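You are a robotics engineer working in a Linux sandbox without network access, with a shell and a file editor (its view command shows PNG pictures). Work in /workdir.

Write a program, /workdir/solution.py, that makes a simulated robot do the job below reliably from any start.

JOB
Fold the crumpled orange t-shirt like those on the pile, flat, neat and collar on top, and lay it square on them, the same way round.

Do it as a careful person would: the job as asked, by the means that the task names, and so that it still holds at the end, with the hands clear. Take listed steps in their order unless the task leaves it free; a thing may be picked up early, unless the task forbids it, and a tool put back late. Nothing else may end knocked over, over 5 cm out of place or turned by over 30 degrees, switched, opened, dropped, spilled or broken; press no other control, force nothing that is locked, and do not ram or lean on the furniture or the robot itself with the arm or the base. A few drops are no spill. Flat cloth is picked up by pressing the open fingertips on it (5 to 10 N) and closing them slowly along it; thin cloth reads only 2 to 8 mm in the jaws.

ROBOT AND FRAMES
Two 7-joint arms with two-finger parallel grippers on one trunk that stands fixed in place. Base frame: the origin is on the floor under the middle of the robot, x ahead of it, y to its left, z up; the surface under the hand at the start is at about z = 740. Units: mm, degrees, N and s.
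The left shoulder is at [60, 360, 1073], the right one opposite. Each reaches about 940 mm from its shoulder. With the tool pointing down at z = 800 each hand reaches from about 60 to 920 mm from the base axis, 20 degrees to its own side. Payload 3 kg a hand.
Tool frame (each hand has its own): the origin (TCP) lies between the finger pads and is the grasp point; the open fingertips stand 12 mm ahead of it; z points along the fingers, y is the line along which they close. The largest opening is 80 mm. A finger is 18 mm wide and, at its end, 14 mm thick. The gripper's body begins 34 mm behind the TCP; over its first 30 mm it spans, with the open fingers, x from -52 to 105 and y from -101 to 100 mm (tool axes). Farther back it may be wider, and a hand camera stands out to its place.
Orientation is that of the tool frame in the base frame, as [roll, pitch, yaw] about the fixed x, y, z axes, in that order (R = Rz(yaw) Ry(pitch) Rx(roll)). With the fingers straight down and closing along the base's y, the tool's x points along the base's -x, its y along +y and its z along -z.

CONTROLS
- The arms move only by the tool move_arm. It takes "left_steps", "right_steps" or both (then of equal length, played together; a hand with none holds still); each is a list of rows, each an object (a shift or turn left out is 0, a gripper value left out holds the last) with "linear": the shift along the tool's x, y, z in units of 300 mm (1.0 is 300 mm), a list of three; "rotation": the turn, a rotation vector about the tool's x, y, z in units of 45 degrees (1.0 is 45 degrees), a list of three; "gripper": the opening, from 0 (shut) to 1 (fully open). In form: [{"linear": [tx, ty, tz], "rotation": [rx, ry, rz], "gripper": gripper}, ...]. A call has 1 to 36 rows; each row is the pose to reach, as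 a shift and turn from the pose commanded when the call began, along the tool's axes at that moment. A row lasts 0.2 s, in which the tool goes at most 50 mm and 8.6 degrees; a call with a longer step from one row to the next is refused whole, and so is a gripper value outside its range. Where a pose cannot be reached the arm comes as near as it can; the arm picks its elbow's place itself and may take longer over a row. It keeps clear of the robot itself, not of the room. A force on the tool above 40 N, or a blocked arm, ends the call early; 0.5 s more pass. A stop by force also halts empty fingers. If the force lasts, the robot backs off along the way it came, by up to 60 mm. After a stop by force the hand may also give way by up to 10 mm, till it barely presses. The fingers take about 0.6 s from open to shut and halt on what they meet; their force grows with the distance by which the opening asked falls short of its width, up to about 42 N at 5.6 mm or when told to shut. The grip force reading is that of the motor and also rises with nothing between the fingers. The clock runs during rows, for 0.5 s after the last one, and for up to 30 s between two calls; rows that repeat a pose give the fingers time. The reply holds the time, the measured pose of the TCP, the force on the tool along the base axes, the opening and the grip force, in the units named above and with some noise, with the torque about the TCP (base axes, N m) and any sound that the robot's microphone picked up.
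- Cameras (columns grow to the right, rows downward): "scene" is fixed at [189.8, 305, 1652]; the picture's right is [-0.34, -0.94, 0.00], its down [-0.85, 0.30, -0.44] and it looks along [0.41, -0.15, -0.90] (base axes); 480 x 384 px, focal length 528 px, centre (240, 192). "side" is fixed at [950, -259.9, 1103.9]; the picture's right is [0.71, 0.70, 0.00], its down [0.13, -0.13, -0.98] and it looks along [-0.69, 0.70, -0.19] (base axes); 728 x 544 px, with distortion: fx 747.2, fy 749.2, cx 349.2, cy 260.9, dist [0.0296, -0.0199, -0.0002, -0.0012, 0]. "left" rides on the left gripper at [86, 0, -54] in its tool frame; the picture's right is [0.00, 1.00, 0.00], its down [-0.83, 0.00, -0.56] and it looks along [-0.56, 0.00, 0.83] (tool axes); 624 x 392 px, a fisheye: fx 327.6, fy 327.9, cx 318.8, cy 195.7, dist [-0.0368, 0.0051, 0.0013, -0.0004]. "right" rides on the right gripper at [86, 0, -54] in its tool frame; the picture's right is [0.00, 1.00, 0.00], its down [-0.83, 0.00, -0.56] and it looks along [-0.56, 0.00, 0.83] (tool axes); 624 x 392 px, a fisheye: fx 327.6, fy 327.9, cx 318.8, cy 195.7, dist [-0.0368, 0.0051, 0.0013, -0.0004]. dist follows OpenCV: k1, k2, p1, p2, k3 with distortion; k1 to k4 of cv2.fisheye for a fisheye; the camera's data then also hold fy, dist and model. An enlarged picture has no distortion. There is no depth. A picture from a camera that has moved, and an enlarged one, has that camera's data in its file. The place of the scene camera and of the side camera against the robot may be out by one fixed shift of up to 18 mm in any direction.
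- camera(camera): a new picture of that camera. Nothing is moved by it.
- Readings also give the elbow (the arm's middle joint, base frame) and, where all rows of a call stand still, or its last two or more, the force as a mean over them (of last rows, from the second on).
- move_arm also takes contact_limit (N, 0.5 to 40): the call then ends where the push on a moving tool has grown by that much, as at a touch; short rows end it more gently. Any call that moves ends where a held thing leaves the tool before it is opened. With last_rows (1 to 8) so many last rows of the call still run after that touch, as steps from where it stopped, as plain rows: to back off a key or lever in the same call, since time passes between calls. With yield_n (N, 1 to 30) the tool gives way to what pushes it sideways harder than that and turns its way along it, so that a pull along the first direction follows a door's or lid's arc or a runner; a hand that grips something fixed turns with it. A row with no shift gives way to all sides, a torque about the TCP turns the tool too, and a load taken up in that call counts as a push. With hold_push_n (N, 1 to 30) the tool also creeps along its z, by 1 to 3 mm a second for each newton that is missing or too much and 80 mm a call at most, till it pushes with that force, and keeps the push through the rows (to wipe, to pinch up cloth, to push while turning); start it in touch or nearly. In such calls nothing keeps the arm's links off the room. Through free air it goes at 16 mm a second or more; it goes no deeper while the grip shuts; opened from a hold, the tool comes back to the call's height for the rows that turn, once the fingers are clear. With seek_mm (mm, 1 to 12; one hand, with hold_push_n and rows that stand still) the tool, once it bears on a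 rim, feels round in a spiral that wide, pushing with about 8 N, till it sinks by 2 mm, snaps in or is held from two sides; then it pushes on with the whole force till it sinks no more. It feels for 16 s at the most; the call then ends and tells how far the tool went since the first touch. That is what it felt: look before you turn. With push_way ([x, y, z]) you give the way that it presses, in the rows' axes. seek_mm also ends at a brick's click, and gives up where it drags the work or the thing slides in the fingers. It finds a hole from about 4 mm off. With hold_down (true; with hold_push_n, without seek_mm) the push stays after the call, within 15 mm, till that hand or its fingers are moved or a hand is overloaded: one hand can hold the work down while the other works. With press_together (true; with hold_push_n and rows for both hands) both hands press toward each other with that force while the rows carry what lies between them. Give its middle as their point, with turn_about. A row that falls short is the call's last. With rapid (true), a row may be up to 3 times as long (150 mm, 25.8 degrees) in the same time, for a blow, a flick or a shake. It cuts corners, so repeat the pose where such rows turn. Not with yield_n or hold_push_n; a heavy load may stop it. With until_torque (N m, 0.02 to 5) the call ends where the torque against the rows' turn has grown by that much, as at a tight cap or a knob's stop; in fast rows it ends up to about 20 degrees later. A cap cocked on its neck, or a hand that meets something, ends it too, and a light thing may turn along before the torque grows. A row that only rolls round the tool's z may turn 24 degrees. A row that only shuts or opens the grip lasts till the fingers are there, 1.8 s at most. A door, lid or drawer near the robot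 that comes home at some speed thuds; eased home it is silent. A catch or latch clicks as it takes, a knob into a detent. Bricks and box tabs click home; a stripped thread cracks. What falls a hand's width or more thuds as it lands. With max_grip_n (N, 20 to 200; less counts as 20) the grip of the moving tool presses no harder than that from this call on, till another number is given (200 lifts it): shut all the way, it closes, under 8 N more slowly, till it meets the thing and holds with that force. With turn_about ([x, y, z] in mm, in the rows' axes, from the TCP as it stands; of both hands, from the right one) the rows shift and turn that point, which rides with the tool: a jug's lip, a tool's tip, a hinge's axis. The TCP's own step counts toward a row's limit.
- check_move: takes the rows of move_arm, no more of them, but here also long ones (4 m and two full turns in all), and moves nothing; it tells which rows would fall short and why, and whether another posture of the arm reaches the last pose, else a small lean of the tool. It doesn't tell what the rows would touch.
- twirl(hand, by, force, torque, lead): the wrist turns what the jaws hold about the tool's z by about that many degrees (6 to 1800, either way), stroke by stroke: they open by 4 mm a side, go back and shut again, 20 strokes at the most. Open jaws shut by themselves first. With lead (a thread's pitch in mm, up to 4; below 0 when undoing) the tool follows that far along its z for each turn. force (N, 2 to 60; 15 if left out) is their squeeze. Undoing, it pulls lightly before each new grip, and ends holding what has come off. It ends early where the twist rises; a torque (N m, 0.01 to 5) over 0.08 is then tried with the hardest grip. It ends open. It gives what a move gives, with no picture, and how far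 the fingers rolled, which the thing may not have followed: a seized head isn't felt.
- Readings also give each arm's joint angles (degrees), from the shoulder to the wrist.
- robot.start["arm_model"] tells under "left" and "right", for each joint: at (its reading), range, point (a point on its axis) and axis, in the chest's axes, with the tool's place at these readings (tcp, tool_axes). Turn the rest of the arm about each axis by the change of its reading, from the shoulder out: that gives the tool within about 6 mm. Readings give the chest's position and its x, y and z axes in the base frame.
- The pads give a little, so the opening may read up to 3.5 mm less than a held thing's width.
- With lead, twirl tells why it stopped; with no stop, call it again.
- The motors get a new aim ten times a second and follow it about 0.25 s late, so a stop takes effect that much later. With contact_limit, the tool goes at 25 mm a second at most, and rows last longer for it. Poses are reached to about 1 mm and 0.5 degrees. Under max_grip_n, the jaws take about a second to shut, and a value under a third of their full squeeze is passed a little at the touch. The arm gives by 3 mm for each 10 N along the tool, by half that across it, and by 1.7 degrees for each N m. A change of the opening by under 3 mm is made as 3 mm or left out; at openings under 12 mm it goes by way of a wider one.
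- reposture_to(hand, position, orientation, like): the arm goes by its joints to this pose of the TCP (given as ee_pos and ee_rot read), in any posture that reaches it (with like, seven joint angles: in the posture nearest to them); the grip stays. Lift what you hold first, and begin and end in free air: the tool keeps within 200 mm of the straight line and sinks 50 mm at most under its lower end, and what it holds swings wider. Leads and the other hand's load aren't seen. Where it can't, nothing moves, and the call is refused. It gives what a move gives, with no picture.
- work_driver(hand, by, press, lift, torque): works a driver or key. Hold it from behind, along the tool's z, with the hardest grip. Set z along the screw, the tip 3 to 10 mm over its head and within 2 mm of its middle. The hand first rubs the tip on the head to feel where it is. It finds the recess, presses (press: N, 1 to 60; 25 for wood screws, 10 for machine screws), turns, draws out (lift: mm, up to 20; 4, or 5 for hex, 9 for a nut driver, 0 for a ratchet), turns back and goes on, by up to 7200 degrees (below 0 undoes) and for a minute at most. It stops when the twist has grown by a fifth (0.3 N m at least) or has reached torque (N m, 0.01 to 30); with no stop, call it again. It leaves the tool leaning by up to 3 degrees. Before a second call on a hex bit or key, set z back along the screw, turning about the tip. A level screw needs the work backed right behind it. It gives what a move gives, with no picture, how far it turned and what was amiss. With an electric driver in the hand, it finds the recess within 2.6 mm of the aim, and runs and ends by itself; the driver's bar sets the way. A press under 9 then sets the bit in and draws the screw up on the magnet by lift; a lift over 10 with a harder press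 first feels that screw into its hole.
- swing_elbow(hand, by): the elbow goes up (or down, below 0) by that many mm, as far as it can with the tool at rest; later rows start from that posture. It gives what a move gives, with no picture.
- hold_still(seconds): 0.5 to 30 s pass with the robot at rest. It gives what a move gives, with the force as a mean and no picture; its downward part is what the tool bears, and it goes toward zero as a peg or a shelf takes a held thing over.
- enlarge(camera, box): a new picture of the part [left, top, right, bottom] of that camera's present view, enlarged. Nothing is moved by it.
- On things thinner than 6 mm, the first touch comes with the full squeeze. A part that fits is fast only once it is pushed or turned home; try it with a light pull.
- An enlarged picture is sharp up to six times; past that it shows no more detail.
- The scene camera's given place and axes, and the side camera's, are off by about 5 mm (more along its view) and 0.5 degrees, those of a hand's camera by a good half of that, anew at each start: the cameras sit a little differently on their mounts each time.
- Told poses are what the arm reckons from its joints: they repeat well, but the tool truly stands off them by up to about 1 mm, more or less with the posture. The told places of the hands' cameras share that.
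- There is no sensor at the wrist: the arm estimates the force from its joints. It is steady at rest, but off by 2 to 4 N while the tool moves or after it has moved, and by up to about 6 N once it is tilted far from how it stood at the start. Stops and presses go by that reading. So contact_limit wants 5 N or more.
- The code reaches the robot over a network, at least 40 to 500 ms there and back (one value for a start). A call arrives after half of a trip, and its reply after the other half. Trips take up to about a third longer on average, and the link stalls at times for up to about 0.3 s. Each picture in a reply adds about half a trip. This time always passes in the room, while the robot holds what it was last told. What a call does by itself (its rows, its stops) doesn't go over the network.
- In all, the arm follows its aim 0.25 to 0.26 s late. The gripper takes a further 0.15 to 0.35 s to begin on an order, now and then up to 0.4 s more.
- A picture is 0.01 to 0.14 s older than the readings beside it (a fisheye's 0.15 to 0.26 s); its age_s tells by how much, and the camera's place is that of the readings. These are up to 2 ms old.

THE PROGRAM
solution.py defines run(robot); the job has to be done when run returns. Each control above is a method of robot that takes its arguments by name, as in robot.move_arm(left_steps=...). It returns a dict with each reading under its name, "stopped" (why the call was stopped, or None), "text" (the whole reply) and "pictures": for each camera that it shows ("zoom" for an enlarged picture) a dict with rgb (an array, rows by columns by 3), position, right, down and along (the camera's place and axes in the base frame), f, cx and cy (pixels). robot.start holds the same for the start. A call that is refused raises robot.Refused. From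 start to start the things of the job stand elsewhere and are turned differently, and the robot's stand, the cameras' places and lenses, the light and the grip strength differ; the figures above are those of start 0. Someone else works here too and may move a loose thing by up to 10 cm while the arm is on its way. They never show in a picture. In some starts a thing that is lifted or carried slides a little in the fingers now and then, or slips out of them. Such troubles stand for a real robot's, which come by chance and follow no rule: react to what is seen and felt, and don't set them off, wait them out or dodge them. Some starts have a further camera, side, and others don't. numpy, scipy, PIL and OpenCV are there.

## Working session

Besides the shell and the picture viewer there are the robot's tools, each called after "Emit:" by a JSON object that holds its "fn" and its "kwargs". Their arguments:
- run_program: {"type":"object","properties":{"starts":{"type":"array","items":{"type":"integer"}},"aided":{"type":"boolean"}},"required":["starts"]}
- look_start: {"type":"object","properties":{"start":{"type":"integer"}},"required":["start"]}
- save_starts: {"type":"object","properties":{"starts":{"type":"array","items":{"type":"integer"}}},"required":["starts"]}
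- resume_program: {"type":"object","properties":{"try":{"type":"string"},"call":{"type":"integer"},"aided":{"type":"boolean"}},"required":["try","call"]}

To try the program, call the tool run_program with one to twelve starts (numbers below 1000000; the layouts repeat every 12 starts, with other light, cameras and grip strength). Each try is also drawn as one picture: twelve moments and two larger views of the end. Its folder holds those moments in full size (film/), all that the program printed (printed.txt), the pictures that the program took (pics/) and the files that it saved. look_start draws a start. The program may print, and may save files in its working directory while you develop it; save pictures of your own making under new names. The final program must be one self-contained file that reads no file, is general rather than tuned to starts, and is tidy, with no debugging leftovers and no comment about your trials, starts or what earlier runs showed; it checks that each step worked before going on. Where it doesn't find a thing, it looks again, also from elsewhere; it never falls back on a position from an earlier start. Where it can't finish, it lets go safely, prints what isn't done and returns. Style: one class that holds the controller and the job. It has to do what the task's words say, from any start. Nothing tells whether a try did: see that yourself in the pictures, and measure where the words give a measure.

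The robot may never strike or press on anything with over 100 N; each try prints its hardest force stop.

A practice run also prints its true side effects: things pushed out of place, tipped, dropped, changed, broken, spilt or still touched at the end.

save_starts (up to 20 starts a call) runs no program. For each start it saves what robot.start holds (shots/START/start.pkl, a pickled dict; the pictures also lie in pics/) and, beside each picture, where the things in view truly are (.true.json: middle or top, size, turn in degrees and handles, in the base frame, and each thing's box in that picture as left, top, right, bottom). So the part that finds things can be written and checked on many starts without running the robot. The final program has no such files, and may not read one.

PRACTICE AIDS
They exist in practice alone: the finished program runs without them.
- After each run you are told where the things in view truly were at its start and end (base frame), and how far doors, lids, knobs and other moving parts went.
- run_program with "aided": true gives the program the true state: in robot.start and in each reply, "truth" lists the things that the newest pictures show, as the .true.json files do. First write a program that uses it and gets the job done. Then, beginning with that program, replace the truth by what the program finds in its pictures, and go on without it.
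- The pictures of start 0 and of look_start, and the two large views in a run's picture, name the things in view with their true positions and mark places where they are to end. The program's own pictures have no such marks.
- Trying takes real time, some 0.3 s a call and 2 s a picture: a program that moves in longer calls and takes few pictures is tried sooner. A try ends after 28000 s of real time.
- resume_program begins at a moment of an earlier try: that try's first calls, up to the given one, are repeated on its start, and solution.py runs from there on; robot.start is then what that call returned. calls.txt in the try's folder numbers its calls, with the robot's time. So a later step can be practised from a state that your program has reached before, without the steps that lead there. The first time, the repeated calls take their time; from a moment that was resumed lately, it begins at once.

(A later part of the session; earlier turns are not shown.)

```bash
cd /workdir; sed -n 330,760p main.py
```

```text
        except self.robot.Refused as no:
            self.note("refused", str(no))
            return
        self.aim[hand] = self.measured(hand, pose[3])
        self.note("move")

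    def press(self, poses, opening, thickness, force, scooping=False):
        """Set the open fingertips on the cloth that lies at these poses, with about that force."""
        poses = {hand: self.in_reach(hand, pose) for hand, pose in poses.items()}
        self.travel({hand: raised(pose, thickness + 60) for hand, pose in poses.items()}, opening)
        for hand, pose in poses.items():
            self.check_in_place(hand, pose, thickness)
            if scooping:
                pose[:2] = self.over_corner(hand, opening)
        self.carry({hand: [raised(pose, thickness)] for hand, pose in poses.items()}, 30)
        free = set(poses)
        for _ in range(4):
            arrived = self.move({hand: [raised(poses[hand], 0.4)] for hand in free}, speed=2.5, contact_limit=8)
            free = {hand for hand in free if not arrived and hand not in (self.state["stopped"] or "")}
            if not free:
                break
        else:
            raise Setback("a hand could not get down to the shirt")
        rows = {}
        for hand in poses:
            sink = 0.0 if self.gap(hand) < 0.8 else 0.3 * force
            rows[hand] = raised(self.skimming(hand, opening) if scooping else self.aim[hand], self.state[hand + "_ee_pos"][2] - sink - self.aim[hand][2])
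        self.play({hand: [row] for hand, row in rows.items()})

    def gap(self, hand):
        """The height of the hand's outer fingertip over the table."""
        tips = Rotation.from_euler("xyz", self.state[hand + "_ee_rot"], degrees=True).apply(
            [[x, y * (self.state[hand + "_opening"] / 2 + 14), FINGERTIP] for x in (-9, 9) for y in (-1, 1)])
        return self.state[hand + "_ee_pos"][2] + tips[tips[:, :2] @ self.closing(hand) < 0, 2].min() - TABLE_Z

    def skimming(self, hand, opening):
        """The hand's pose for that opening, tilted so that the inner finger bears on the cloth and the outer one skims the table."""
        now, gap = self.state[hand + "_opening"], self.gap(hand)
        tilt = np.radians(self.measured(hand, self.aim[hand][3])[4:] @ self.closing(hand))
        # The cloth under the inner finger gives as the fingers close.
        step = ((now + 14) * tilt + gap - SKIM) * (opening + 100) / (now + 100)
        due = np.clip(step / (opening + 14), -0.03, 0.24)
        up = SKIM - gap + (opening / 2 + 14) * due - (now / 2 + 14) * tilt
        return self.aim[hand] + [0, 0, max(up, -3.5), 0, *np.degrees(due - tilt) * self.closing(hand)]

    def closing(self, hand):
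        """The way along the hand's closing line that leads into the shirt."""
        line = unit(self.aim[hand][3] + 90)
        return line * np.sign(line @ (self.middle - self.aim[hand][:2]))

    def gather(self, hands, wide, narrow, sweep):
        """Close the fingers while the hands go into the shirt, by the share `sweep` of a finger's way."""
        openings = np.linspace(wide, max(narrow, 8), int((wide - narrow) / 5 + 1.5))
        for hand in hands:
            self.note("dip", hand, self.gap(hand))
        rows = {hand: [(self.skimming(hand, opening) if sweep > 0 else self.aim[hand]) + [*sweep * (wide - opening) / 2 * self.closing(hand), 0, 0, 0, 0]
                       for opening in openings] for hand in hands}
        self.play(rows, [*openings[1:], narrow], jolts=1)

    def shove(self, hand, way):
        """With the inner finger raised, push the edge of the cloth that far in, for a deeper bite."""
        closing, start = self.closing(hand), self.aim[hand]
        rocked, farther = np.array([0, 0, 7.2, 0, *7 * closing]), np.array([*way * closing, 0, 0, 0, 0])
        self.carry({hand: [start + rocked / 2, start + rocked, start + rocked + farther, start + rocked / 2 + farther, start + farther]}, 6)

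    def pinch(self, grips, opening=PINCH, thickness=12.0, force=9.0, least=1.0, sweep=0.0, shove=0.0):
        """Take the cloth between the fingers; a hand that catches too little tries again farther in."""
        for _ in range(3):
            self.press(grips, opening, thickness, force, sweep > 0)
            if shove and "left" in grips:
                self.shove("left", shove)
            if sweep > 0:
                for wide, narrow in ((1, 0.72), (0.72, 0.45), (0.45, 0)):
                    self.gather(grips, wide * opening, narrow * opening, sweep)
            elif sweep:
                self.gather(grips, opening, 0, sweep)
            else:
                self.play({hand: [self.aim[hand]] for hand in grips}, opening / 2)
            self.play({hand: [self.aim[hand]] for hand in grips}, 0.0, jolts=2)
            self.untouched = False
            self.holding |= {hand for hand in grips if self.state[hand + "_opening"] >= least}
            grips = {hand: pose + [*14 * unit(heading(self.middle - pose[:2])), 0, 0, 0, 0]
                     for hand, pose in grips.items() if hand not in self.holding}
            if not grips:
                return
            self.move({hand: [self.shifted(hand, up=4)] for hand in grips})
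            self.let_go(grips)
        raise Setback("a hand could not catch the cloth")

    def let_go(self, hands, sweep=(0.0, 0.0), opening=40.0):
        """Open the hands, sweep the gathered cloth flat and rise."""
        self.holding -= set(hands)
        self.hold_failed &= "right" in self.holding
        self.play({hand: [self.aim[hand]] for hand in hands}, opening)
        ways = {}
        for hand in hands:
            # The sweep ends where the hand would have to lean its body into the cloth.
            for part in np.linspace(sweep, (0, 0), 9):
                if np.linalg.norm(self.reaching(hand, self.shifted(hand, part))[0][4:] - self.aim[hand][4:]) < 9:
                    break
            ways[hand] = [self.shifted(hand, part), self.shifted(hand, 1.3 * part, 80)]
        self.move(ways, speed=25)

    # ---------------------------------------------------------------- seeing

    @staticmethod
    def seen_at(picture, *grid):
        """The colours that a hand's picture shows at a grid of x, y and z, and how well it shows each."""
        rays = np.dstack(np.broadcast_arrays(*grid)).astype(np.float32) - np.float32(picture["position"])
        x, y, z = (rays @ np.float32(picture[axis]) for axis in ("right", "down", "along"))
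        radius = np.hypot(x, y) + 1e-6
        angle = np.arctan2(radius, z)
        scale = angle * np.polyval(np.float32([*picture["dist"][::-1], 1]), angle ** 2) / radius
        column = np.float32(picture["f"] * scale * x + picture["cx"] - 0.5)
        row = np.float32(picture["fy"] * scale * y + picture["cy"] - 0.5)
        rows, columns = picture["rgb"].shape[:2]
        seen = (column > 1) & (column < columns - 2) & (row > 1) & (row < rows - 2) & (angle < 1.05)
        # The open fingers hide the sides of the picture's lower part.
        seen &= (y < 0.27 * z) | ((np.abs(x) < 0.32 * z) & (y < 0.55 * z))
        steepness = rays[..., 2] ** 2 / np.sum(rays ** 2, axis=2)
        return cv2.remap(picture["rgb"], column, row, cv2.INTER_LINEAR).astype(np.float32), seen * (steepness ** 6 + 1e-6)

    def look(self, spots, height=6.0):
        """Look down with the hands' cameras at their spots (x, y); the result is a colour map of the table."""
        self.travel({hand: place((x - 60, y), 540, 0, (-15, 0)) for hand, (x, y) in spots.items()}, 80)
        colour = self.glance(spots, height)
        self.cloth = self.orange(colour)
        return colour

    def glance(self, hands, height):
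        self.pictures = [self.robot.camera(camera=hand)["pictures"][hand] for hand in hands]
        return self.merged(height)

    def merged(self, height):
        views = [self.seen_at(picture, MAP_X, MAP_Y, TABLE_Z + height) for picture in self.pictures]
        weight = sum(good for _, good in views)
        return sum(colour * good[..., None] for colour, good in views) / np.maximum(weight, 1e-9)[..., None]

    @staticmethod
    def orange(colour):
        return (colour[..., 0] - colour[..., 1]) / (colour.sum(axis=2) + 20) > 0.11

    def orange_share(self, hand, spot, radius, height, expected=False):
        """The share of the patch around a spot where the hand's camera sees cloth other than as expected."""
        colour = self.glance([hand], height)
        patch = (np.hypot(MAP_X - spot[0], MAP_Y - spot[1]) < radius) & colour.any(axis=2)
        share = np.count_nonzero(patch & (self.orange(colour) != expected)) / max(np.count_nonzero(patch), 1)
        self.note("share", hand, 100 * share, int(patch.sum()))
        return share

    def check_in_place(self, hand, pose, thickness):
        # A tall heap shows another outline from close by.
        if self.orange_share(hand, pose, 50, pose[2] - TABLE_Z - FINGERTIP + 6, self.cloth) > (0.6 if thickness >= HEAP else 0.35):
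            raise Setback("the shirt is no longer where it was seen")

    def over_corner(self, hand, opening):
        """By the close view just taken, where the hand has the cloth's corner duly between its fingers."""
        frame = Frame(self.aim[hand][:2], heading(-self.closing(hand)))
        side = -np.sign(frame.of(self.middle)[1])
        cloth = self.orange(self.merged(7.0)) & (np.hypot(*frame.of_map()) < 60)
        w = np.clip(np.nan_to_num(middling(self.edge(cloth, frame, [-30, -25, -20], side)) - side * INSET), -10, 10)
        s = np.clip(np.nan_to_num(middling(self.end(cloth, frame, w + np.array([-9, 0, 9]), 1)) - (opening / 2 - 7)), -12, 12)
        self.note("bite", hand, s, w)
        return frame.at(s, w)

    def survey(self):
        """Find the table and the pile, from several places if need be."""
        middle = np.mean([self.aim[hand][1] for hand in HANDS])
        for x, y in ((510, middle), (620, middle + 50), (450, middle - 100), (450, middle + 200)):
            colour = self.look({"left": (x, y + 150), "right": (x, y - 350)}, 0.0)
            if self.find_pile():
                return self.find_table(colour)
        raise Setback("the pile is not in view")

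    def find_table(self, colour):
        cloth = np.any(blobs(self.orange(colour), 40000), axis=0).astype(np.uint8)
        grey = cv2.blur(colour.min(axis=2), (3, 3))
        bright = np.percentile(grey[(cv2.dilate(cloth, disc(60)) > cv2.dilate(cloth, disc(30)))], 60)
        top = (grey > 0.66 * bright) | (cv2.dilate(cloth, disc(12)) > 0)
        top = blobs(cv2.morphologyEx(top.astype(np.uint8), cv2.MORPH_OPEN, disc(10)))[0]
        self.near_edge = np.median(np.where(top, MAP_X, np.inf).min(axis=0)[top.any(axis=0)])
        front = top.any(axis=1) & (MAP_X[:, 0] < self.near_edge + 350)
        self.left_edge = np.median(np.where(top, MAP_Y, -np.inf).max(axis=1)[front])
        self.right_edge = np.median(np.where(top, MAP_Y, np.inf).min(axis=1)[front])
        self.note("table", self.near_edge, self.left_edge, self.right_edge)

    def find_pile(self):
        """Take the pile's place from the last look; tells whether it was seen whole."""
        found = []
        for mask in blobs(self.orange(self.merged(35.0)), 60000):
            frame, (length, width) = self.rectangle(mask, 0.0)
            if 320 < length < 440 and 250 < width < 340 and area_of(mask) > 0.8 * length * width and abs(frame.angle) < 45:
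                found.append((frame, (length, width), mask))
        if found:
            self.pile, self.pile_size, mask = min(found, key=lambda pile: pile[0].origin[1])
            self.pile_mask = cv2.dilate(mask.astype(np.uint8), disc(14)) > 0
            self.note("pile", self.pile.origin, self.pile.angle, np.array(self.pile_size))
        return bool(found)

    @staticmethod
    def rectangle(mask, angle_near):
        centre, (a, b), angle = cv2.minAreaRect(np.float32(outline_of(mask)))
        return Frame(centre, nearest_turn(angle if a > b else angle + 90, angle_near, 180.0)), (max(a, b), min(a, b))

    def shirt_in(self, colour):
        found = blobs(self.orange(colour) & ~self.pile_mask & (MAP_Y > self.right_edge))
        if not found:
            raise Setback("the shirt is not in view")
        self.note("map", colour, found[0])
        self.middle = points_of(found[0]).mean(axis=0)
        return found[0]

    def look_at_work(self, shift=(0.0, 0.0)):
        x, y = self.work + shift
        colour = self.look({"left": (x + 80, y + 500), "right": (x + 40, y)})
        self.find_pile()
        mask = self.shirt_in(colour)
        self.face_down &= self.print_frame(colour, mask) is None
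        return mask

    def look_at_pile(self, height):
        self.rise(HANDS, 240)
        return self.look({"left": (self.work[0] + 10, 380), "right": self.pile.origin + [30, 0]}, height)

    @staticmethod
    def print_frame(colour, mask):
        """The frame of the print on the chest, or None: a band of marks that are both darker and paler than the cloth."""
        def dip(grid, blur, radius):
            grid = cv2.GaussianBlur(grid, (0, 0), blur)
            return 1 - grid / np.maximum(cv2.morphologyEx(grid, cv2.MORPH_CLOSE, disc(radius)), 0.01)
        tint = (colour[..., 0] - colour[..., 2]) / (colour.sum(axis=2) + 20)
        ink = (np.minimum(dip(colour[..., 0], 0.8, 14), dip(tint, 1.2, 20)) > 0.13) & (cv2.erode(mask.astype(np.uint8), disc(14)) > 0)
        ink, middle, marks = points_of(ink), points_of(mask).mean(axis=0), np.arange(-400.0, 401.0, CELL)
        best = 110.0, None
        for angle in np.arange(-90.0, 90.0, 1.5) if len(ink) > best[0] else ():
            frame = Frame(middle, angle)
            counts = np.histogram2d(*frame.of(ink), [marks, marks])[0].astype(np.float32)
            # The roots favour marks that are spread over the whole band, as a wrinkle's shadow is not.
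            part = np.sqrt(np.abs(cv2.boxFilter(counts, -1, (17, 5), normalize=False)))
            score = sum(np.roll(part, (i, j), (0, 1)) for i in (-5, 0, 5) for j in (-25, -8, 8, 25)) ** 2 / 12
            i, j = np.unravel_index(score.argmax(), score.shape)
            if score[i, j] > best[0]:
                best = score[i, j], Frame(frame.at(marks[i] + CELL / 2, marks[j] + CELL / 2), angle)
        return best[1]

    @staticmethod
    def tips(mask):
        """The pointed ends of an outline, most prominent first."""
        outline, middle = outline_of(mask), points_of(mask).mean(axis=0)
        kernel = disc(70).astype(np.float32)
        around = cv2.filter2D(mask.astype(np.float32), -1, kernel / kernel.sum())
        score = np.linalg.norm(outline - middle, axis=1) - 400 * sample(around, outline)
        found = []
        while len(found) < 4 and np.isfinite(score.max()):
            found.append(outline[np.argmax(score)])
            score[np.linalg.norm(outline - found[-1], axis=1) < 200] = -np.inf
        return found

    @staticmethod
    def inward(mask, tip, radius=50):
        cloth = points_of(mask)
        return heading(cloth[np.linalg.norm(cloth - tip, axis=1) < radius].mean(axis=0) - tip)

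    @staticmethod
    def edge(mask, frame, s, side):
        """For each s, the outermost w of the cloth on that side (+1 or -1)."""
        w = side * np.arange(450.0, -450.0, -1.0)
        inside = sample(mask, frame.at(np.asarray(s, float)[:, None], w[None, :]))
        return np.where(inside.any(axis=1), w[inside.argmax(axis=1)], np.nan)

    @staticmethod
    def end(mask, frame, w, side):
        """For each w, the outermost s of the cloth at that end (+1 or -1)."""
        s = side * np.arange(900.0, -900.0, -1.0)
        inside = sample(mask, frame.at(s[None, :], np.asarray(w, float)[:, None]))
        return np.where(inside.any(axis=1), s[inside.argmax(axis=1)], np.nan)

    @staticmethod
    def known(measure):
        if not np.all(np.isfinite(measure)):
            raise Setback("an edge of the shirt is missing")
        return measure

    def side(self, mask, frame, s, side):
        """The w of the cloth's edge on that side, around s."""
        return self.known(middling(self.edge(mask, frame, s + np.arange(-24.0, 25.0, 6.0), side)))

    @staticmethod
    def straight(s, w):
        s, w = s[np.isfinite(w)], w[np.isfinite(w)]
        if len(s) < 5:
            raise Setback("an edge of the shirt is missing")
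        i, j = np.triu_indices(len(s), len(s) // 3)
        slope = np.median((w[j] - w[i]) / (s[j] - s[i]))
        return slope, np.median(w - slope * s)

    @staticmethod
    def well_inside(mask, point, margin):
        """The nearest point that has cloth all around it."""
        inner = points_of(cv2.erode(mask.astype(np.uint8), disc(margin)) > 0)
        if not len(inner):
            raise Setback("too little of the shirt is in view")
        return inner[np.argmin(np.linalg.norm(inner - point, axis=1))]

    def chest_frame(self, mask, toward=90.0, flank_weight=1.0):
        """The frame at the collar of a shirt that lies about that way, and how well collar and right flank fit its outline."""
        depth = sum(cv2.distanceTransform(side.astype(np.uint8), cv2.DIST_L2, 5) for side in (mask, ~mask)) * CELL - CELL / 2
        nearness = 1 / (1 + (depth / 6) ** 2)
        parts = dotted(COLLAR, 6), dotted(FLANK, 14)
        rough = Frame((0, 0), toward)
        s, w = rough.of(outline_of(mask))
        origins = rough.at(*np.meshgrid(s.max() + np.arange(-50, 30, 2), np.arange(w.min(), w.max(), 4))).reshape(-1, 2)
        best = (0.0,)
        for angle in toward + np.arange(-24.0, 25.0, 1.5):
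            fits = [sample(nearness, origins[:, None] + Frame((0, 0), angle).at(*part.T)).mean(axis=1) for part in parts]
            score = fits[0] + flank_weight * fits[1]
            i = np.argmax(score)
            if score[i] > best[0]:
                best = score[i], Frame(origins[i], angle), fits[0][i], fits[1][i]
        self.note("chest", best[1].origin, best[1].angle, 100 * best[2], 100 * best[3])
        return best[1:]

    def hem_frame(self, mask):
        """The frame at the far corner of the hem, how much of that corner is missing, and the hem's slant."""
        outline = outline_of(mask)
        frame = Frame(outline[np.argmax(outline @ unit(-50))], 90.0)
        for _ in range(2):
            s, w = np.arange(30.0, 300.0, 10.0), np.arange(40.0, 220.0, 10.0)
            side, hem = self.straight(s, self.edge(mask, frame, s, -1)), self.straight(w, self.end(mask, frame, w, -1))
            frame = Frame(frame.at(np.polyval(hem, side[1]), side[1]), frame.angle + np.degrees(np.arctan(side[0])))
        missing = np.linalg.norm(outline - frame.origin, axis=1).min()
        self.note("hem", frame.origin, frame.angle, missing, np.degrees(hem[0]))
        return frame, missing, np.degrees(hem[0])

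    @staticmethod
    def sleeve_tip(mask, chest):
        outline = outline_of(mask & (MAP_Y > chest.origin[1] - 330))
        return outline[np.argmax(outline @ unit(chest.angle - 80))]

    def packet_frame(self, mask):
        """The frame, length and width of the folded shirt, from the middle of its right end."""
        frame, size = self.rectangle(mask, 90.0)
        for _ in range(2):
            s = np.arange(40 - size[0] / 2, size[0] / 2 - 80, 10.0)
            near, far = (self.straight(s, self.edge(mask, frame, s, side)) for side in (1, -1))
            frame = Frame(frame.at(0, (near[1] + far[1]) / 2), frame.angle + np.degrees((near[0] + far[0]) / 2))
        w = np.arange(-100.0, 101.0, 10.0)
        first, last = self.known((middling(self.end(mask, frame, w, -1)), np.fmax.reduce(self.end(mask, frame, w, 1))))
        self.note("packet", frame.at(first, 0), frame.angle, last - first, near[1] - far[1], np.degrees(near[0] - far[0]))
        return Frame(frame.at(first, 0), frame.angle), last - first, near[1] - far[1]

    # ---------------------------------------------------------------- the job

    def pile_side(self):
        return self.pile.origin[1] + self.pile_size[1] / 2

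    def choose_workplace(self):
        """Where the middle of the hem is to lie: beside the pile, on the table and in reach of both hands."""
        x = max(self.near_edge + 150, 530.0)
        easy, utmost = (352 - np.sqrt(reach ** 2 - (x + 60) ** 2) for reach in (790, 875))
        y = min(max(easy, self.pile_side() + 90), max(utmost, self.left_edge - LENGTH - 20))
        x_most = 60 + np.sqrt(818 ** 2 - min(y + 25 + 360, 818) ** 2) - 215
        self.work = np.array([max(self.near_edge + 150, min(x_most, x)), y])
        self.note("work", self.work)

    def tip_grip(self, hand, mask, tip, depth):
        inward = self.inward(mask, tip)
        return place(tip + depth * unit(inward), 0, nearest_turn(inward, FACING[hand], 180.0))

    def hem_grips(self, mask):
        """The grips at the two most pointed ends, if one straight edge as long as the hem joins them."""
        right, left = sorted(self.tips(mask)[:2], key=lambda tip: tip[1])
        bow = np.linalg.norm(np.linspace(right, left, 12)[:, None] - outline_of(mask), axis=2).min(axis=1).max()
        self.note("tips", np.linalg.norm(left - right), bow)
        if 370 < np.linalg.norm(left - right) < 520 and bow < 75 and left[1] - right[1] > 200:
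            return {"left": self.tip_grip("left", mask, left, 25), "right": self.tip_grip("right", mask, right, 22)}
        return None

    def shake_out(self, mask):
        """Spread the shirt by the corners of its hem."""
        self.pinch(self.hem_grips(mask), 36, 40, 6)
        span = min(np.linalg.norm(self.aim["left"][:2] - self.aim["right"][:2]) + 5, 420)
        self.turn_crosswise(self.draw_out(span, LENGTH - 15, 340), 0.0)

    def take_tip(self, mask):
        """Begin anew from the most pointed end that is in reach."""
        grips = [(hand, self.tip_grip(hand, mask, tip, 25)) for tip in self.tips(mask) for hand in HANDS[::-1]]
        self.pinch(dict([next((grip for grip in grips if self.seated(*grip) is not None), grips[0])]), 40, HEAP, 7)
        self.open_out()

    def open_out(self):
        """Find the lowest end of the shirt that one hand holds, and spread it between both ends or leave that end out to be taken.

        From lowest end to lowest end, the hold changes between a corner of the hem and the opposite sleeve or shoulder.
        """
        self.face_down, self.flips, self.on_pile = False, 0, False
        hand, = self.holding
        length = self.hang_up(hand)
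        if hand == "left" or length < LENGTH - 10 or self.hold_failed or self.pile_home is not None:
            self.put_down(hand, length)
            return
        self.hold_failed, spot = True, self.aim[hand][:2]
        self.trail(hand, length, spot, (340, spot[1] - 90))
        self.untwist(hand, self.aim[hand])
        mask = self.shirt_in(self.look({"left": (min(spot[0], 620), spot[1] + 160)}))
        outline = outline_of(mask)
        self.pinch({"left": self.tip_grip("left", mask, outline[np.argmax(outline @ (spot - self.aim[hand][:2]))], 28)}, PINCH, HEAP, 7)
        self.turn_crosswise(self.draw_out(min(length, 750) - 55, 2 * HALF_WIDTH, self.near_edge + 70), 52.0)

    def hang_up(self, hand):
        """Let the shirt hang from one hand where both can reach, and measure its length with the other hand's camera."""
        other, toward = ("left", -60.0) if hand == "right" else ("right", 60.0)
        y = max(self.pile_side() + 140, 0)
        view = Frame((min(self.farthest_x(each, y, HIGHEST) for each in HANDS) - 10, y), toward)
        self.rise([hand], 450)
        self.travel({other: place(view.at(-400, 0), 170, toward, 50 * unit(toward))}, 80)
        self.untwist(hand, self.aim[hand])
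        self.carry({hand: [place(view.origin, HIGHEST, FACING[hand])]}, 40, ease=6)
        self.state = self.robot.hold_still(seconds=1.0)
        across, height = np.meshgrid(np.arange(-150.0, 150.0, CELL), np.arange(330.0, 0.0, -CELL))
        colour, weight = self.seen_at(self.robot.camera(camera=other)["pictures"][other], *view.at(0, across).transpose(2, 0, 1), TABLE_Z + height)
        parts = cv2.connectedComponents((self.orange(colour) & (weight > 0)).astype(np.uint8))[1]
        hanging = np.isin(parts, np.flatnonzero(np.bincount(parts[height > 200])[1:] > 200) + 1)
        length = HIGHEST - height[hanging].min(initial=height.max())
        self.note("hands")
        self.note("length", length)
        return length

    def trail(self, hand, length, start, end):
        """Lower the hanging shirt while drawing it along, so that its lowest part lies stretched out."""
        way = np.subtract(end, start)
```

```bash
cd /workdir; sed -n 760,1235p main.py
```

```text
        way = np.subtract(end, start)
        self.carry({hand: [place(start + along * way, min(length + 20, HIGHEST) - down * np.linalg.norm(way), FACING[hand])
                           for along, down in ((0, 0), (0.1, 0.1), (0.55, 0.35), (1, 0.72))]}, 36, ease=3)

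    def put_down(self, hand, length):
        """Leave the hanging shirt in a heap, with its lowest end in the right hand's reach."""
        x, y = self.aim[hand][:2]
        x = min(x, SHOULDER["right"][0] + np.sqrt(750 ** 2 - min(y - SHOULDER["right"][1], 600) ** 2))
        heap = self.near_edge + 160, min(y + 230, self.left_edge - 160)
        self.trail(hand, length, (x, y), heap)
        self.carry({hand: [place(heap, 120, FACING[hand])]}, 36, ease=2)
        self.let_go([hand])

    def draw_out(self, span, length, end):
        """Lift the shirt, which hangs that long, and draw it out toward the robot; the right hand keeps its hold. Gives where its chest lies."""
        y = np.clip(200.0, self.pile_side() + 390, self.left_edge - span / 2 - 55)
        ys = {"left": y + span / 2, "right": y - span / 2}
        far = min(self.farthest_x(hand, ys[hand], length + 45) for hand in HANDS) - 20

        def way(hand, *stations):
            return [place((x, ys[hand]), length + up, FACING[hand]) for x, up in stations]
        self.carry({hand: [self.shifted(hand, up=100), *way(hand, (far - 160, -55), (far - 60, 45), (far, 35))] for hand in HANDS}, ease=6)
        self.note("snap")
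        self.carry({hand: way(hand, (far - 30, -20), (far - 230, -125), (end, -345)) for hand in HANDS}, ease=3)
        self.let_go(["left"])
        self.carry({"right": [self.shifted("right", (-20, -70), -50)]})
        return end + 290, y - 20

    def turn_crosswise(self, spot, toward):
        """With the hem in the right hand, take the shoulder on that side as well, and lay the shirt along the table's edge."""
        colour = self.look({"left": (min(spot[0], 670), spot[1])})
        mask = self.shirt_in(colour)
        self.face_down, self.flips = self.print_frame(colour, mask) is None, 0
        chest, collar_fit, _ = self.chest_frame(mask, toward, toward / 100)
        if collar_fit < 0.62:
            raise Setback("the collar does not show")
        spot = self.well_inside(mask, chest.at(-62, -146), 28)
        self.note("shoulder", spot, chest.of(spot), self.face_down)
        self.pinch({"left": place(spot, 0, toward)}, WIDE_PINCH)
        self.turn_over(LENGTH + chest.of(spot)[0], 440.0, 90, max(self.work[1] - 45, self.pile_side() + 100), (-155, -240))

    def turn_over(self, span, hem_drop, left_yaw, hem_y, ends):
        """Lift the shirt by shoulder and hem till it hangs, and draw it toward the robot, to `ends` from the workplace's x."""
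        ys, yaws = {"right": hem_y + 15, "left": hem_y + 15 + span}, {"left": left_yaw, "right": 90}
        drops = {"left": 380.0, "right": hem_drop}
        # The farther the shirt is dragged, the flatter it lies.
        touch = min(self.farthest_x("left", ys["left"] - 50, 500) - 85, self.farthest_x("right", ys["right"], hem_drop + 60) - 50, self.work[0] + 310)
        # The sleeve lands trailing toward the hem. The hem's corner lands before the rest of the lower edge, or it is turned under.
        landing = {"left": [(90, -60, SLEEVE + 60), (150, -65, SLEEVE + 35), (110, -50, SLEEVE - 5), (15, 0, 24), (-35, 0, -8)],
                   "right": [(50, -60, SLEEVE + 30), (60, -65, 100), (40, -50, 60), (-5, 0, -3), (-55, 0, -30)]}
        ways = {}
        for hand, end in zip(HANDS, ends):
            home = max(self.work[0] + end, SHOULDER[hand][0] + np.sqrt(max(290 ** 2 - (ys[hand] - SHOULDER[hand][1]) ** 2, 0)))
            stations = [(touch + x, y, drops[hand] + height) for x, y, height in landing[hand]]
            stations += [(touch + along * (home - touch), 0, up * drops[hand]) for along, up in ((0.31, 0.81), (0.7, 0.47), (0.94, 0.17))]
            stations += [(home, 0, 24), (max(home, 2 * self.near_edge - home), 0, 16)]
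            ways[hand] = [place((min(x, self.farthest_x(hand, ys[hand] + y, height) - 5), ys[hand] + y), height, yaws[hand]) for x, y, height in stations]
        self.carry({hand: [self.shifted(hand, up=60), raised((self.aim[hand] + way[0]) / 2, 130), *way[:2]] for hand, way in ways.items()}, 40, ease=6)
        self.note("touch", touch - self.work[0], span)
        self.carry({hand: way[2:] for hand, way in ways.items()}, 32, ease=2)
        self.let_go(HANDS, (-25, 0))
        self.face_down = not self.face_down

    def fold_near_side(self, mask):
        """Pinch the ends of the far crease and turn the shirt over: that side then lies folded, next to the robot."""
        self.flips, self.smoothed = self.flips + 1, False
        chest, _, _ = self.chest_frame(mask)
        hem, _, _ = self.hem_frame(mask)
        fingers = np.array([-1, 0, 1]) * (WIDE_PINCH / 2 + 4)
        shoulder = max(-152.0, self.side(mask, chest, -80, -1) + 12)
        flap = 12.0 if shoulder > -152 else HALF_WIDTH - 146
        top = self.known(np.fmin.reduce(self.end(mask, chest, fingers[int(flap < 30):] + shoulder, 1))) - 14
        bottom = self.known(np.fmax.reduce(self.end(mask, hem, fingers[int(flap < 30):] + flap, -1))) + 22
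        spots = {"left": chest.at(top, shoulder), "right": hem.at(bottom, flap)}
        line = spots["left"] - spots["right"]
        self.note("spots", spots["left"], spots["right"], np.linalg.norm(line))
        self.pinch({hand: place(spots[hand], 0, heading(line) + turn) for hand, turn in (("left", -180), ("right", 0))}, WIDE_PINCH, least=3.3)
        self.turn_over(LENGTH + top - bottom + 30, 362.0, -90, self.work[1], (-160, -160) if self.face_down else (-122, -127))

    @staticmethod
    def arc(crease, way, length, height):
        """The poses that carry an edge over the crease's pose, along the unit vector `way`."""
        return [crease + [*way * length * along, height + length * up, 0, 0, 0]
                for along, up in ((-0.75, 0.45), (-0.4, 0.72), (0, 0.82), (0.45, 0.68), (0.8, 0.35), (1, 0))]

    def lay_flaw(self, mask):
        """How far the shirt with one side folded is from its due shape; up to 1 is good."""
        chest, collar_fit, flank_fit = self.chest_frame(mask)
        hem, missing, slant = self.hem_frame(mask)
        flaws = [(1 - collar_fit) / 0.3, (1 - flank_fit) / 0.55, abs(self.side(mask, chest, -90, 1) - WIDTH_AT_CHEST / 2) / 11,
                 abs(self.side(mask, hem, 70, 1) - HALF_WIDTH - WIDTH_AT_HEM / 2) / 18, missing / 14, abs(slant) / 5,
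                 self.sleeve_pleat(mask, chest) / 30]
        self.note("lay flaws", np.array(flaws))
        return max(flaws)

    def sleeve_pleat(self, mask, chest):
        return SLEEVE_TIP + chest.of(self.sleeve_tip(mask, chest))[1]

    def smooth_sleeve(self, mask):
        """Draw the far sleeve out to where it lies on a flat shirt."""
        self.smoothed = True
        chest, _, _ = self.chest_frame(mask)
        tip, due = self.sleeve_tip(mask, chest), chest.at(-172, 36 - SLEEVE_TIP)
        self.note("sleeve", chest.angle, chest.of(tip), due)
        self.pinch({"left": place(tip + [-6, 16] @ chest.axes, 0, chest.angle - 132)})
        self.carry({"left": [self.shifted("left", up=10), self.shifted("left", due - self.aim["left"][:2], 16)]}, 16)
        self.let_go(["left"], -30 * chest.axes[1])

    def fold_far_side(self, mask):
        """Take the far sleeve and the far corner of the hem, and lay them over the back."""
        chest, _, _ = self.chest_frame(mask)
        hem, _, _ = self.hem_frame(mask)
        # The crease is aimed wide by what its rounding takes up.
        at_chest = 0.7 * self.side(mask, chest, -90, 1) - 0.85 * WIDTH_AT_CHEST - 5
        ends = [chest.at(-600, self.side(mask, chest, -600, 1) - WIDTH_AT_HEM - 14), chest.at(-90, at_chest)]
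        crease = Frame(ends[1], heading(ends[1] - ends[0]))
        edges = {"left": self.sleeve_tip(mask, chest) - 6 * crease.axes[0], "right": hem.at(22, 0)}
        due = {"left": chest.at(-174, at_chest), "right": edges["right"]}
        depths = {"left": 16, "right": 8}
        pleats = {"left": np.clip(self.sleeve_pleat(mask, chest), 0, 30), "right": 0}
        self.note("spots", *crease.of(edges["left"]), *crease.of(edges["right"]), pleats["left"])
        # The sleeve stays flat only if the fingers close across its upper seam.
        self.pinch({hand: place(edges[hand] + depths[hand] * crease.axes[1], 0, crease.angle + turn)
                    for hand, turn in (("left", -132), ("right", 0))})
        ways = {}
        for hand in HANDS:
            flap = pleats[hand] - crease.of(self.aim[hand][:2])[1] - PINCH / 2 - 2
            ways[hand] = np.array(self.arc(place(crease.at(crease.of(due[hand])[0], 0), 0, 0), crease.axes[1], flap, 13))
            # A grip that is askew to the crease is mirrored by the fold.
            yaw = self.aim[hand][3]
            ways[hand][:, 3] = np.linspace(yaw, 2 * nearest_turn(crease.angle, yaw, 180.0) - yaw, len(ways[hand]))
        self.carry(ways, 28, ease=2)
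        self.note("snap")
        self.let_go(HANDS, 45 * crease.axes[1])

    @staticmethod
    def abreast(frame, hand, s, w, height, tilt=0.0):
        """The pose of a hand at the folded shirt's end, tilted along s; one behind the other, the hands lean apart."""
        stretch, aloft = np.linalg.norm(frame.at(s, -abs(w)) - SHOULDER["left"][:2]), np.interp(height, [20, 90], [0, 1])
        if hand == "left":
            low, high = np.interp(stretch, [510, 590], [14, 0]), np.interp(stretch, [700, 780], [20, 0])
        else:
            low, high = -15, np.interp(stretch, [700, 780, 830], [-8, -15, -27])
        lean = tilt * frame.axes[0] + (low + aloft * (high - low)) * frame.axes[0, 1] * frame.axes[1]
        return place(frame.at(s, w), height, frame.angle - (90 if hand == "right" else 270), lean)

    def corners(self, mask, frame, end):
        """Where each hand takes that end (+1 or -1) of the folded shirt, as (s, w) on its edge."""
        rough = self.known(middling(self.end(mask, frame, np.arange(-100.0, 101.0, 10.0), end)))
        found = {}
        for hand, side in (("left", -1), ("right", 1)):
            w = self.side(mask, frame, rough - end * 47, side) - side * INSET
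            found[hand] = np.array([self.known(middling(self.end(mask, frame, w + np.arange(-8.0, 9.0, 4.0), end))), w])
        self.note("corners", *found.values())
        return found

    def strip_flaw(self, mask):
        """How far the shirt with both sides folded is from its due shape; up to 1 is good."""
        frame, length, _ = self.packet_frame(mask)
        chest, collar_fit, _ = self.chest_frame(mask)
        s = np.linspace(40, length - 48, 12)
        due = np.interp(s, [75, length - 90], [WIDTH_AT_HEM, WIDTH_AT_CHEST]) / 2
        bulge = self.known(np.array([side * self.edge(mask, frame, s, side) - due for side in (1, -1)]))
        flaws = [(1 - collar_fit) / 0.35, abs(frame.of(chest.origin)[1]) / 18, bulge.max() / 14, -bulge.min() / 19]
        self.note("strip flaws", np.array(flaws), np.int32(bulge).tolist())
        return max(flaws)

    def fold_in_half(self, mask):
        """Draw the strip along till both hands will reach its shoulders, and lay the hem on them."""
        frame, _, _ = self.packet_frame(mask)
        hem, shoulders = self.corners(mask, frame, -1), self.corners(mask, frame, 1)
        self.pinch({hand: self.abreast(frame, hand, s + HEM_BITE / 2 - 5, w, 0) for hand, (s, w) in hem.items()}, HEM_BITE + 10, 22, 6, 3.3, 0.5)
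        askew = {hand: self.aim[hand][3] - self.abreast(frame, hand, 0, 0, 0)[3] for hand in HANDS}
        # Held square, the hem draws the strip straight.
        hem = {hand: (np.mean([s for s, _ in hem.values()]), frame.of(self.aim[hand][:2])[1]) for hand in HANDS}
        s, w = shoulders["right"]
        draw = next((draw for draw in range(15, 500, 5) if self.seated("right", self.abreast(frame, "right", s - draw - 8, w, 8, -10), 0) is not None), 500)
        pile = frame.of(self.pile.at(0, self.pile_size[1] / 2))[0]
        draw = min(draw, s - pile - 345)
        # Near the pile the hem is drawn upward, so that it stays clear of it.
        height = np.interp(pile - hem["right"][0] + draw, [-80, 0, 100, 260], [50, 100, 150, 230])
        sag = np.interp(height, [50, 110, 150, 230], [4, 14, 32, 66])
        drawn = {hand: self.abreast(frame, hand, s + HEM_BITE + sag - draw, w, height) + [0, 0, 0, askew[hand], 0, 0] for hand, (s, w) in hem.items()}
        self.note("draw", draw, height, self.reaching("left", drawn["left"])[1])
        self.carry({hand: [(self.aim[hand] + drawn[hand]) / 2 + [*frame.axes[0] * (sag + draw / 2) / 2, 0.35 * height, 0, 0, 0], drawn[hand]] for hand in HANDS}, 25, ease=2)
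        self.note("snap")
        length = np.mean([shoulders[hand][0] - hem[hand][0] for hand in HANDS]) / 2 - HEM_BITE - 12
        ways = {hand: np.array(self.arc(self.abreast(frame, hand, s + HEM_BITE + length - draw, w, 0), frame.axes[0], length, 20)[:4]) for hand, (s, w) in hem.items()}
        for hand, way in ways.items():
            way[:, 3] += askew[hand] * np.array([0.7, 0.3, 0, -0.4])
        self.carry({hand: way[int(height > 140):] for hand, way in ways.items()}, 28, ease=2)
        s, w = frame.of_map()
        window = (np.abs(s - shoulders["right"][0] + draw) < 110) & (np.abs(w) < 220)
        shoulders = self.corners(self.shirt_in(self.glance(HANDS, 6.0) * window[..., None]), frame, 1)
        aside = np.mean([shoulders[hand][1] - 1.04 * hem[hand][1] for hand in HANDS])
        self.carry({hand: [self.abreast(frame, hand, s - HEM_BITE - HEM_SHORT[hand] - short, 1.04 * hem[hand][1] + aside, height) - [0, 0, 0, askew[hand], 0, 0]
                           for short, height in ((55, 110), (10, 40), (2, 19))] for hand, (s, _) in shoulders.items()}, 25, ease=2)
        self.note("snap")
        self.let_go(HANDS, 48 * frame.axes[0])

    def push_pile(self, aside, most_lean):
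        """Push the pile to the left (or, below 0, to the right) with both fingertips on its lowest shirt."""
        side = np.sign(aside)
        reach = self.pile_size[1] / 2 + 15

        def pose(push, height, lean):
            return place(self.pile.at(10, side * (push - reach)), height, self.pile.angle + 89, lean * self.pile.axes[1])
        # On the way back the lean keeps the gripper's body off the shirt that has been laid on top.
        leans = range(-most_lean if side < 0 else 0, 0)
        lean = next((lean for lean in leans if np.allclose(self.reaching("right", pose(-35, 6, lean))[0], pose(-35, 6, lean))), 0)
        height = 4.5 + most_lean / 10
        self.travel({"right": pose(-30, 150, lean)}, 80)
        if self.pile_home is None:
            self.check_in_place("right", pose(15, 9, 0), PILE_HEIGHT)
            self.pile_home = self.pile.origin
        self.carry({"right": [pose(-25, height - 1, lean)]}, 30, ease=2)
        self.move({"right": [pose(abs(aside), height + 3, lean)]}, 10, ease=3)
        self.note("snap")
        self.pile = Frame(self.pile.at(0, self.pile.of(self.aim["right"][:2])[1] + side * reach), self.pile.angle)
        back = -35 * side * self.pile.axes[1]
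        self.move({"right": [self.shifted("right", back, 8), self.shifted("right", 1.4 * back, 150)]}, 30)

    def bring_pile(self, goal):
        for most_lean in (30, 20, 20, 30, 20, 12):
            if abs(self.pile.of(goal)[1]) > 20:
                self.push_pile(self.pile.of(goal)[1], most_lean)
                self.look_at_pile(9.0)
                self.find_pile()
        if abs(self.pile.of(goal)[1]) > 35:
            raise Setback("the pile does not slide to its place")

    def return_pile(self):
        if self.pile_home is not None:
            self.bring_pile(self.pile_home)
            self.pile_home = None

    def fetch_pile(self, mask):
        """Slide the pile toward the folded shirt till the left hand reaches its far corner, and look at both."""
        self.look_at_pile(9.0)
        self.find_pile()
        room = self.pile.of(outline_of(mask))[1].min() - self.pile_size[1] / 2 - 30
        need = next((aside for aside in range(0, 900, 5) if np.linalg.norm(self.pile.at(PRINT_AT + PRINT_TO_GRIP, 118 + aside) - SHOULDER["left"][:2]) < 812), room)
        self.note("aside", need, room)
        self.bring_pile(self.pile.at(0, max(min(room, need), 0)))
        return self.shirt_in(self.merged(9.0))

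    def lift_packet(self, mask):
        """Scoop up shoulders and hem together and begin to lift them; gives the frame, the hanging length and each hand's w."""
        frame, _, _ = self.packet_frame(mask)
        corners = self.corners(mask, frame, 1)
        grips = {hand: self.abreast(frame, hand, s - PACKET_BITE / 2 + 5, w, 0, -4) for hand, (s, w) in corners.items()}
        # The far shoulder is thin and may lie back under the hem: the left hand aims at its rolled corner and bites deeper.
        grips["left"][3] -= 14
        self.pinch(grips, PACKET_BITE + 10, thickness=36, force=6, least=3.0, sweep=1.0, shove=30 if self.shoulder_missed else 14)
        grips = dict(self.aim)
        askew = {hand: np.array([0, 0, 0, grips[hand][3] - self.abreast(frame, hand, 0, 0, 0)[3], 0, 0]) for hand in HANDS}
        hang = np.mean([s for s, _ in corners.values()]) - PACKET_BITE
        frame = Frame(frame.at(0, np.mean([frame.of(grip[:2])[1] for grip in grips.values()])), frame.angle)
        ws = {hand: 1.02 * frame.of(grip[:2])[1] for hand, grip in grips.items()}
        rising = {hand: self.abreast(frame, hand, frame.of(grips[hand][:2])[0] - 4, w, 50) + askew[hand] for hand, w in ws.items()}
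        self.carry({hand: [rising[hand], self.abreast(frame, hand, 0.85 * hang, w, 0.4 * hang)] for hand, w in ws.items()}, 32, ease=2)
        self.note("hands")
        self.shoulder_missed = max(self.orange_share(hand, frame.at(0.85 * hang + 58, 0.76 * w), 12, 4.0) for hand, w in ws.items()) > 0.4
        if self.shoulder_missed:
            self.carry({hand: [rising[hand], grips[hand] + [*-12 * frame.axes[0], 10, 0, 0, 0]] for hand in HANDS}, 25, ease=2)
            self.let_go(HANDS, (PACKET_BITE - 5) * frame.axes[0])
            raise Setback("a shoulder stayed on the table")
        return frame, hang, ws, askew

    def recheck_pile(self):
        """With the shirt hanging over it, see whether the pile is still where it was."""
        ahead = MAP_X - self.aim["right"][0]
        window = (np.abs(ahead) > 100) & (np.abs(MAP_Y - self.pile.origin[1]) < 280) & (MAP_Y > self.right_edge)
        for part in blobs(self.orange(self.glance(HANDS, 35.0)) & window, 15000)[:1]:
            frame, _ = self.rectangle(part, 0.0)
            frame = Frame(frame.origin, nearest_turn(frame.angle, self.pile.angle, 90.0))
            s, w = frame.of(outline_of(part))
            now = Frame(frame.at(np.sign(ahead[part].mean()) * (s.max() - self.pile_size[0] / 2), 0), frame.angle)
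            self.note("recheck", now.origin - self.pile.origin, now.angle - self.pile.angle, np.ptp(w))
            if abs(np.ptp(w) - self.pile_size[1]) < 25 and np.linalg.norm(now.origin - self.pile.origin) > 20:
                if self.pile_home is not None:
                    self.pile_home = self.pile_home + now.origin - self.pile.origin
                self.pile = now

    def top_frame(self):
        """The frame on the pile in which the hands stand abreast: s runs from the collar to the fold."""
        return Frame(self.pile.at(0, 2), self.pile.angle + 180)

    def hang_straight(self, frame, hang, ws):
        """Raise one hand and lower the other till the shirt hangs straight; gives the length that hangs from each."""
        hangs = dict.fromkeys(HANDS, hang)
        for _ in range(3):
            self.state = self.robot.hold_still(seconds=0.5)
            ends = {}
            for hand, w in ws.items():
                cloth = self.orange(self.glance([hand], HANGING)) & (self.pile.of_map()[1] > self.pile_size[1] / 2 + 15)
                ends[hand] = self.known(np.fmax.reduce(np.sign(w) * self.edge(cloth, frame, np.arange(-40, 41, 4), np.sign(w))))
            aside = (ends["right"] - ends["left"]) / 2
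            self.note("hanging", ends, hangs)
            if sum(ends.values()) > 340 or abs(aside) > 60:
                raise Setback("the folded shirt has fallen open")
            if abs(aside) < 4:
                break
            hangs = {hand: hang + np.clip(hangs[hand] - hang - aside * w / hang, -22, 22) for hand, w in ws.items()}
            self.carry({hand: [self.abreast(frame, hand, 0, w, HANGING + hangs[hand])] for hand, w in ws.items()}, 4, ease=3)
        return hangs

    def lay_on_pile(self, mask):
        """Lift the folded shirt till it hangs, set its fold at the pile's near edge and lay it forward."""
        frame, hang, ws, askew = self.lift_packet(self.fetch_pile(mask))
        top = self.top_frame()
        x, y = frame.at(0.2 * hang, 0)
        beside = 560, max(y, self.pile_side() + 205), top.angle
        turning = [Frame((x, y), angle) for x, y, angle in np.linspace((x, y, frame.angle), beside, 6)]
        self.carry({hand: [self.abreast(frame, hand, 0.6 * hang, w, 0.68 * hang),
                           *[self.abreast(turned, hand, 0, w, HANGING + hang) for turned in turning]] for hand, w in ws.items()}, 32, ease=4)
        self.note("hands")
        hangs = self.hang_straight(turning[-1], hang, ws)
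        if not -25 < self.twist("right") < 40:
            self.twist_right_arm(10)
        self.carry({hand: [self.abreast(top, hand, top.origin[0] - 510, w, PILE_HEIGHT + hangs[hand] + 50)] for hand, w in ws.items()}, 32, ease=4)
        # A twisted upper arm and tilted hands keep the right elbow from backing out to the side.
        for _ in range(3):
            if not 16 < self.twist("right") < 45:
                self.twist_right_arm(40)
        self.note("snap")
        self.on_pile = True
        self.recheck_pile()
        top, touch = self.top_frame(), hang - 5 - LANDING
        self.carry({hand: [self.abreast(top, hand, touch, w, PILE_HEIGHT + hangs[hand] + 45, 25)] for hand, w in ws.items()}, 25, ease=4)
        stations = (0, 1.1), (0.02, 0.98), (0.22, 0.875), (0.54, 0.64), (0.77, 0.41), (0.94, 0.19), (1, 0.07)
        self.carry({hand: [self.abreast(top, hand, touch - along * (hangs[hand] - 5), w, PILE_HEIGHT + up * hangs[hand], 25 * (1 - along))
                           - along * askew[hand] for along, up in stations] for hand, w in ws.items()}, 25, ease=2)
        self.note("snap")
        self.let_go(HANDS, -(PACKET_BITE + 5) * top.axes[0])

    def inspect(self):
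        """Look at the shirt on the pile; gives the frame of its print, or None, and the sides on which it juts out."""
        colour = self.look_at_pile(50.0)
        found = [mask for mask in blobs(self.orange(colour)) if sample(mask, self.pile.origin)]
        if not found:
            raise Setback("the pile is not in view")
        self.note("map", colour, found[0])
        logo = self.print_frame(colour, found[0])
        s, w = self.pile.of(outline_of(found[0]))
        extent = {"collar": s.max(), "fold": -s.min(), "left": w.max(), "right": -w.min()}
        self.note("print")
        self.note("inspect", logo and self.pile.of(logo.origin), logo and logo.angle - self.pile.angle, np.array(list(extent.values())) + [6, 0, 0, 0],
                  "front", self.end(found[0], self.pile, [125, 110, 76, 0, -76, -110, -125], 1) + 6, "back", self.end(found[0], self.pile, [110, 0, -110], -1),
                  "left", self.edge(found[0], self.pile, [-150, 0, 120], 1), "right", self.edge(found[0], self.pile, [-150, 0, 120], -1))
        return logo, [side for side in extent if extent[side] > MOST_EXTENT[side]]

    def draw_out_chest(self, logo):
        """Pinch the chest behind the shoulders and draw it forward over the hem, which stays behind."""
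        top, ws = self.top_frame(), {"left": -110, "right": 110}
        at, skew = self.pile.of(logo.origin)[0], np.radians(logo.angle - self.pile.angle) / 2
        self.middle = self.pile.at(-150, 0)
        # The front finger stays put, so that it does not sweep the hem into the grip.
        self.pinch({hand: self.abreast(top, hand, -at - PRINT_TO_GRIP - skew * w, w, PILE_HEIGHT, -2) for hand, w in ws.items()}, 40, 36, 5, 2.0, -1)
        grips = {hand: top.of(self.aim[hand][:2]) for hand in HANDS}
        self.carry({hand: [self.abreast(top, hand, s - along * (PRINT_AT - at - skew * w - 29), 1.02 * w, PILE_HEIGHT + height)
                           for along, height in ((0.05, 38), (0.88, 38), (1, 12))] for hand, (s, w) in grips.items()}, 16, ease=2)
        self.note("hands")
        self.let_go(HANDS, -20 * top.axes[0])

    def pat_flat(self):
        """Press down the rounded folds along both sides and across the near end."""
        half = [(s, 116, 90) for s in (95, 58, -15, -52, -100)] + [(-160, w, 0) for w in (80, 43)]
        poses = [place(self.pile.at(s, side * w), PILE_HEIGHT, self.pile.angle + turn) for side in (1, -1) for s, w, turn in half[::side]]
        self.travel({"right": raised(poses[0], 130)}, 60)
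        poses = [self.seated("right", pose, 0) for pose in poses]
        for pose in (pose for pose in poses if pose is not None):
            self.carry({"right": [self.shifted("right", up=pose[2] + 72 - self.aim["right"][2]), raised(pose, 72), raised(pose, 25)]}, 32)
            self.move({"right": [raised(pose, 3)]}, 4, contact_limit=10)
            self.note("pat", self.pile.of(pose[:2]), pose[3:])

    def lies_square(self, logo, jutting):
        return (logo is not None and not jutting and abs(logo.angle - self.pile.angle) < 10
                and np.abs(self.pile.of(logo.origin) - [PRINT_AT, 0]).max() < 28)

    def square_up(self):
        """Bring the shirt on the pile to its length and pat it flat; tells whether it then lies square."""
        logo, jutting = self.inspect()
        for _ in range(2):
            if logo is not None and self.pile.of(logo.origin)[0] < PRINT_AT - 24:
                self.draw_out_chest(logo)
                logo, jutting = self.inspect()
        if logo is None:
            return False
        self.pat_flat()
        return self.lies_square(*self.inspect())

    def take_off_pile(self):
        print("Trying again: the shirt does not lie square on the pile")
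        self.on_pile, self.middle = False, self.pile.at(-100, 0)
        self.pinch({"right": place(self.pile.at(20, 0), PILE_HEIGHT, FACING["right"])}, WIDE_PINCH, HEAP, 7)
        self.open_out()

    def next_step(self, mask):
        """The step that the shirt's outline calls for."""
        frame, (length, width) = self.rectangle(mask, 90.0)
        crosswise = abs(frame.angle - 90) < 32
        folded = crosswise and self.face_down and width < 335 and area_of(mask) > 0.82 * length * width
        if folded and 300 < length < 420:
            return self.lay_on_pile
        if not (crosswise and 590 < length < 760 and area_of(mask) > 150000 and self.flips <= MOST_FLIPS):
            return self.shake_out if self.untouched and self.hem_grips(mask) else self.take_tip
        leeway = 0.8 + 0.2 * self.flips
        if folded and self.strip_flaw(mask) < leeway:
            return self.fold_in_half
        if not folded and self.face_down and self.flips:
            if not self.smoothed and 28 < self.sleeve_pleat(mask, self.chest_frame(mask)[0]) < 95:
                return self.smooth_sleeve
            if self.lay_flaw(mask) < leeway:
                return self.fold_far_side
        return self.fold_near_side

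    def loosen(self):
        """After a setback, a hand that has not lifted the cloth lets go, and of two that have, the left."""
        loose = {hand for hand in self.holding if self.aim[hand][2] < TABLE_Z + 45 + 50 * self.on_pile}
        if loose or len(self.holding) == 2:
            self.let_go(loose or ["left"])

    def advance(self, setbacks):
        """Look and take one step, after so many setbacks in a row; tells whether the shirt is done."""
        self.loosen()
        if self.holding:
            self.note("STEP", "open_out", self.flips, self.face_down)
            self.open_out()
        elif self.on_pile:
            if setbacks < 3 and self.square_up():
                return True
            self.take_off_pile()
        else:
            if self.pile_home is None:
                self.choose_workplace()
            mask = self.look_at_work(min(30 * setbacks, 120) * unit(135 * setbacks))
            step = self.next_step(mask) if setbacks < 3 else self.take_tip
            self.note("STEP", step.__name__, self.flips, self.face_down)
            if step != self.lay_on_pile and self.pile_home is not None:
                self.return_pile()
                mask = self.look_at_work()
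            step(mask)
        return False

    def fold(self):
        setbacks = 0
        while setbacks < MOST_SETBACKS and self.state["time"] < MOST_SECONDS:
            try:
                if self.advance(setbacks):
                    return
                setbacks = 0
            except (Setback, self.robot.Refused) as trouble:
                print("Trying again:", trouble)
                self.note("SETBACK", trouble)
                setbacks += 1
        raise Setback("the shirt is not folded neatly on the pile")

    def empty_hands(self):
        self.loosen()
        for hand in list(self.holding):
            self.put_down(hand, self.hang_up(hand))
        self.rise(HANDS, 240)

    def run(self):
        for steps in ((self.survey, self.fold), (self.empty_hands,), (self.return_pile,)):
            try:
                for step in steps:
                    step()
            except (Setback, self.robot.Refused) as trouble:
                print("Not done:", trouble)
        self.note("end")


def run(robot):
    ShirtFolder(robot).run()
```

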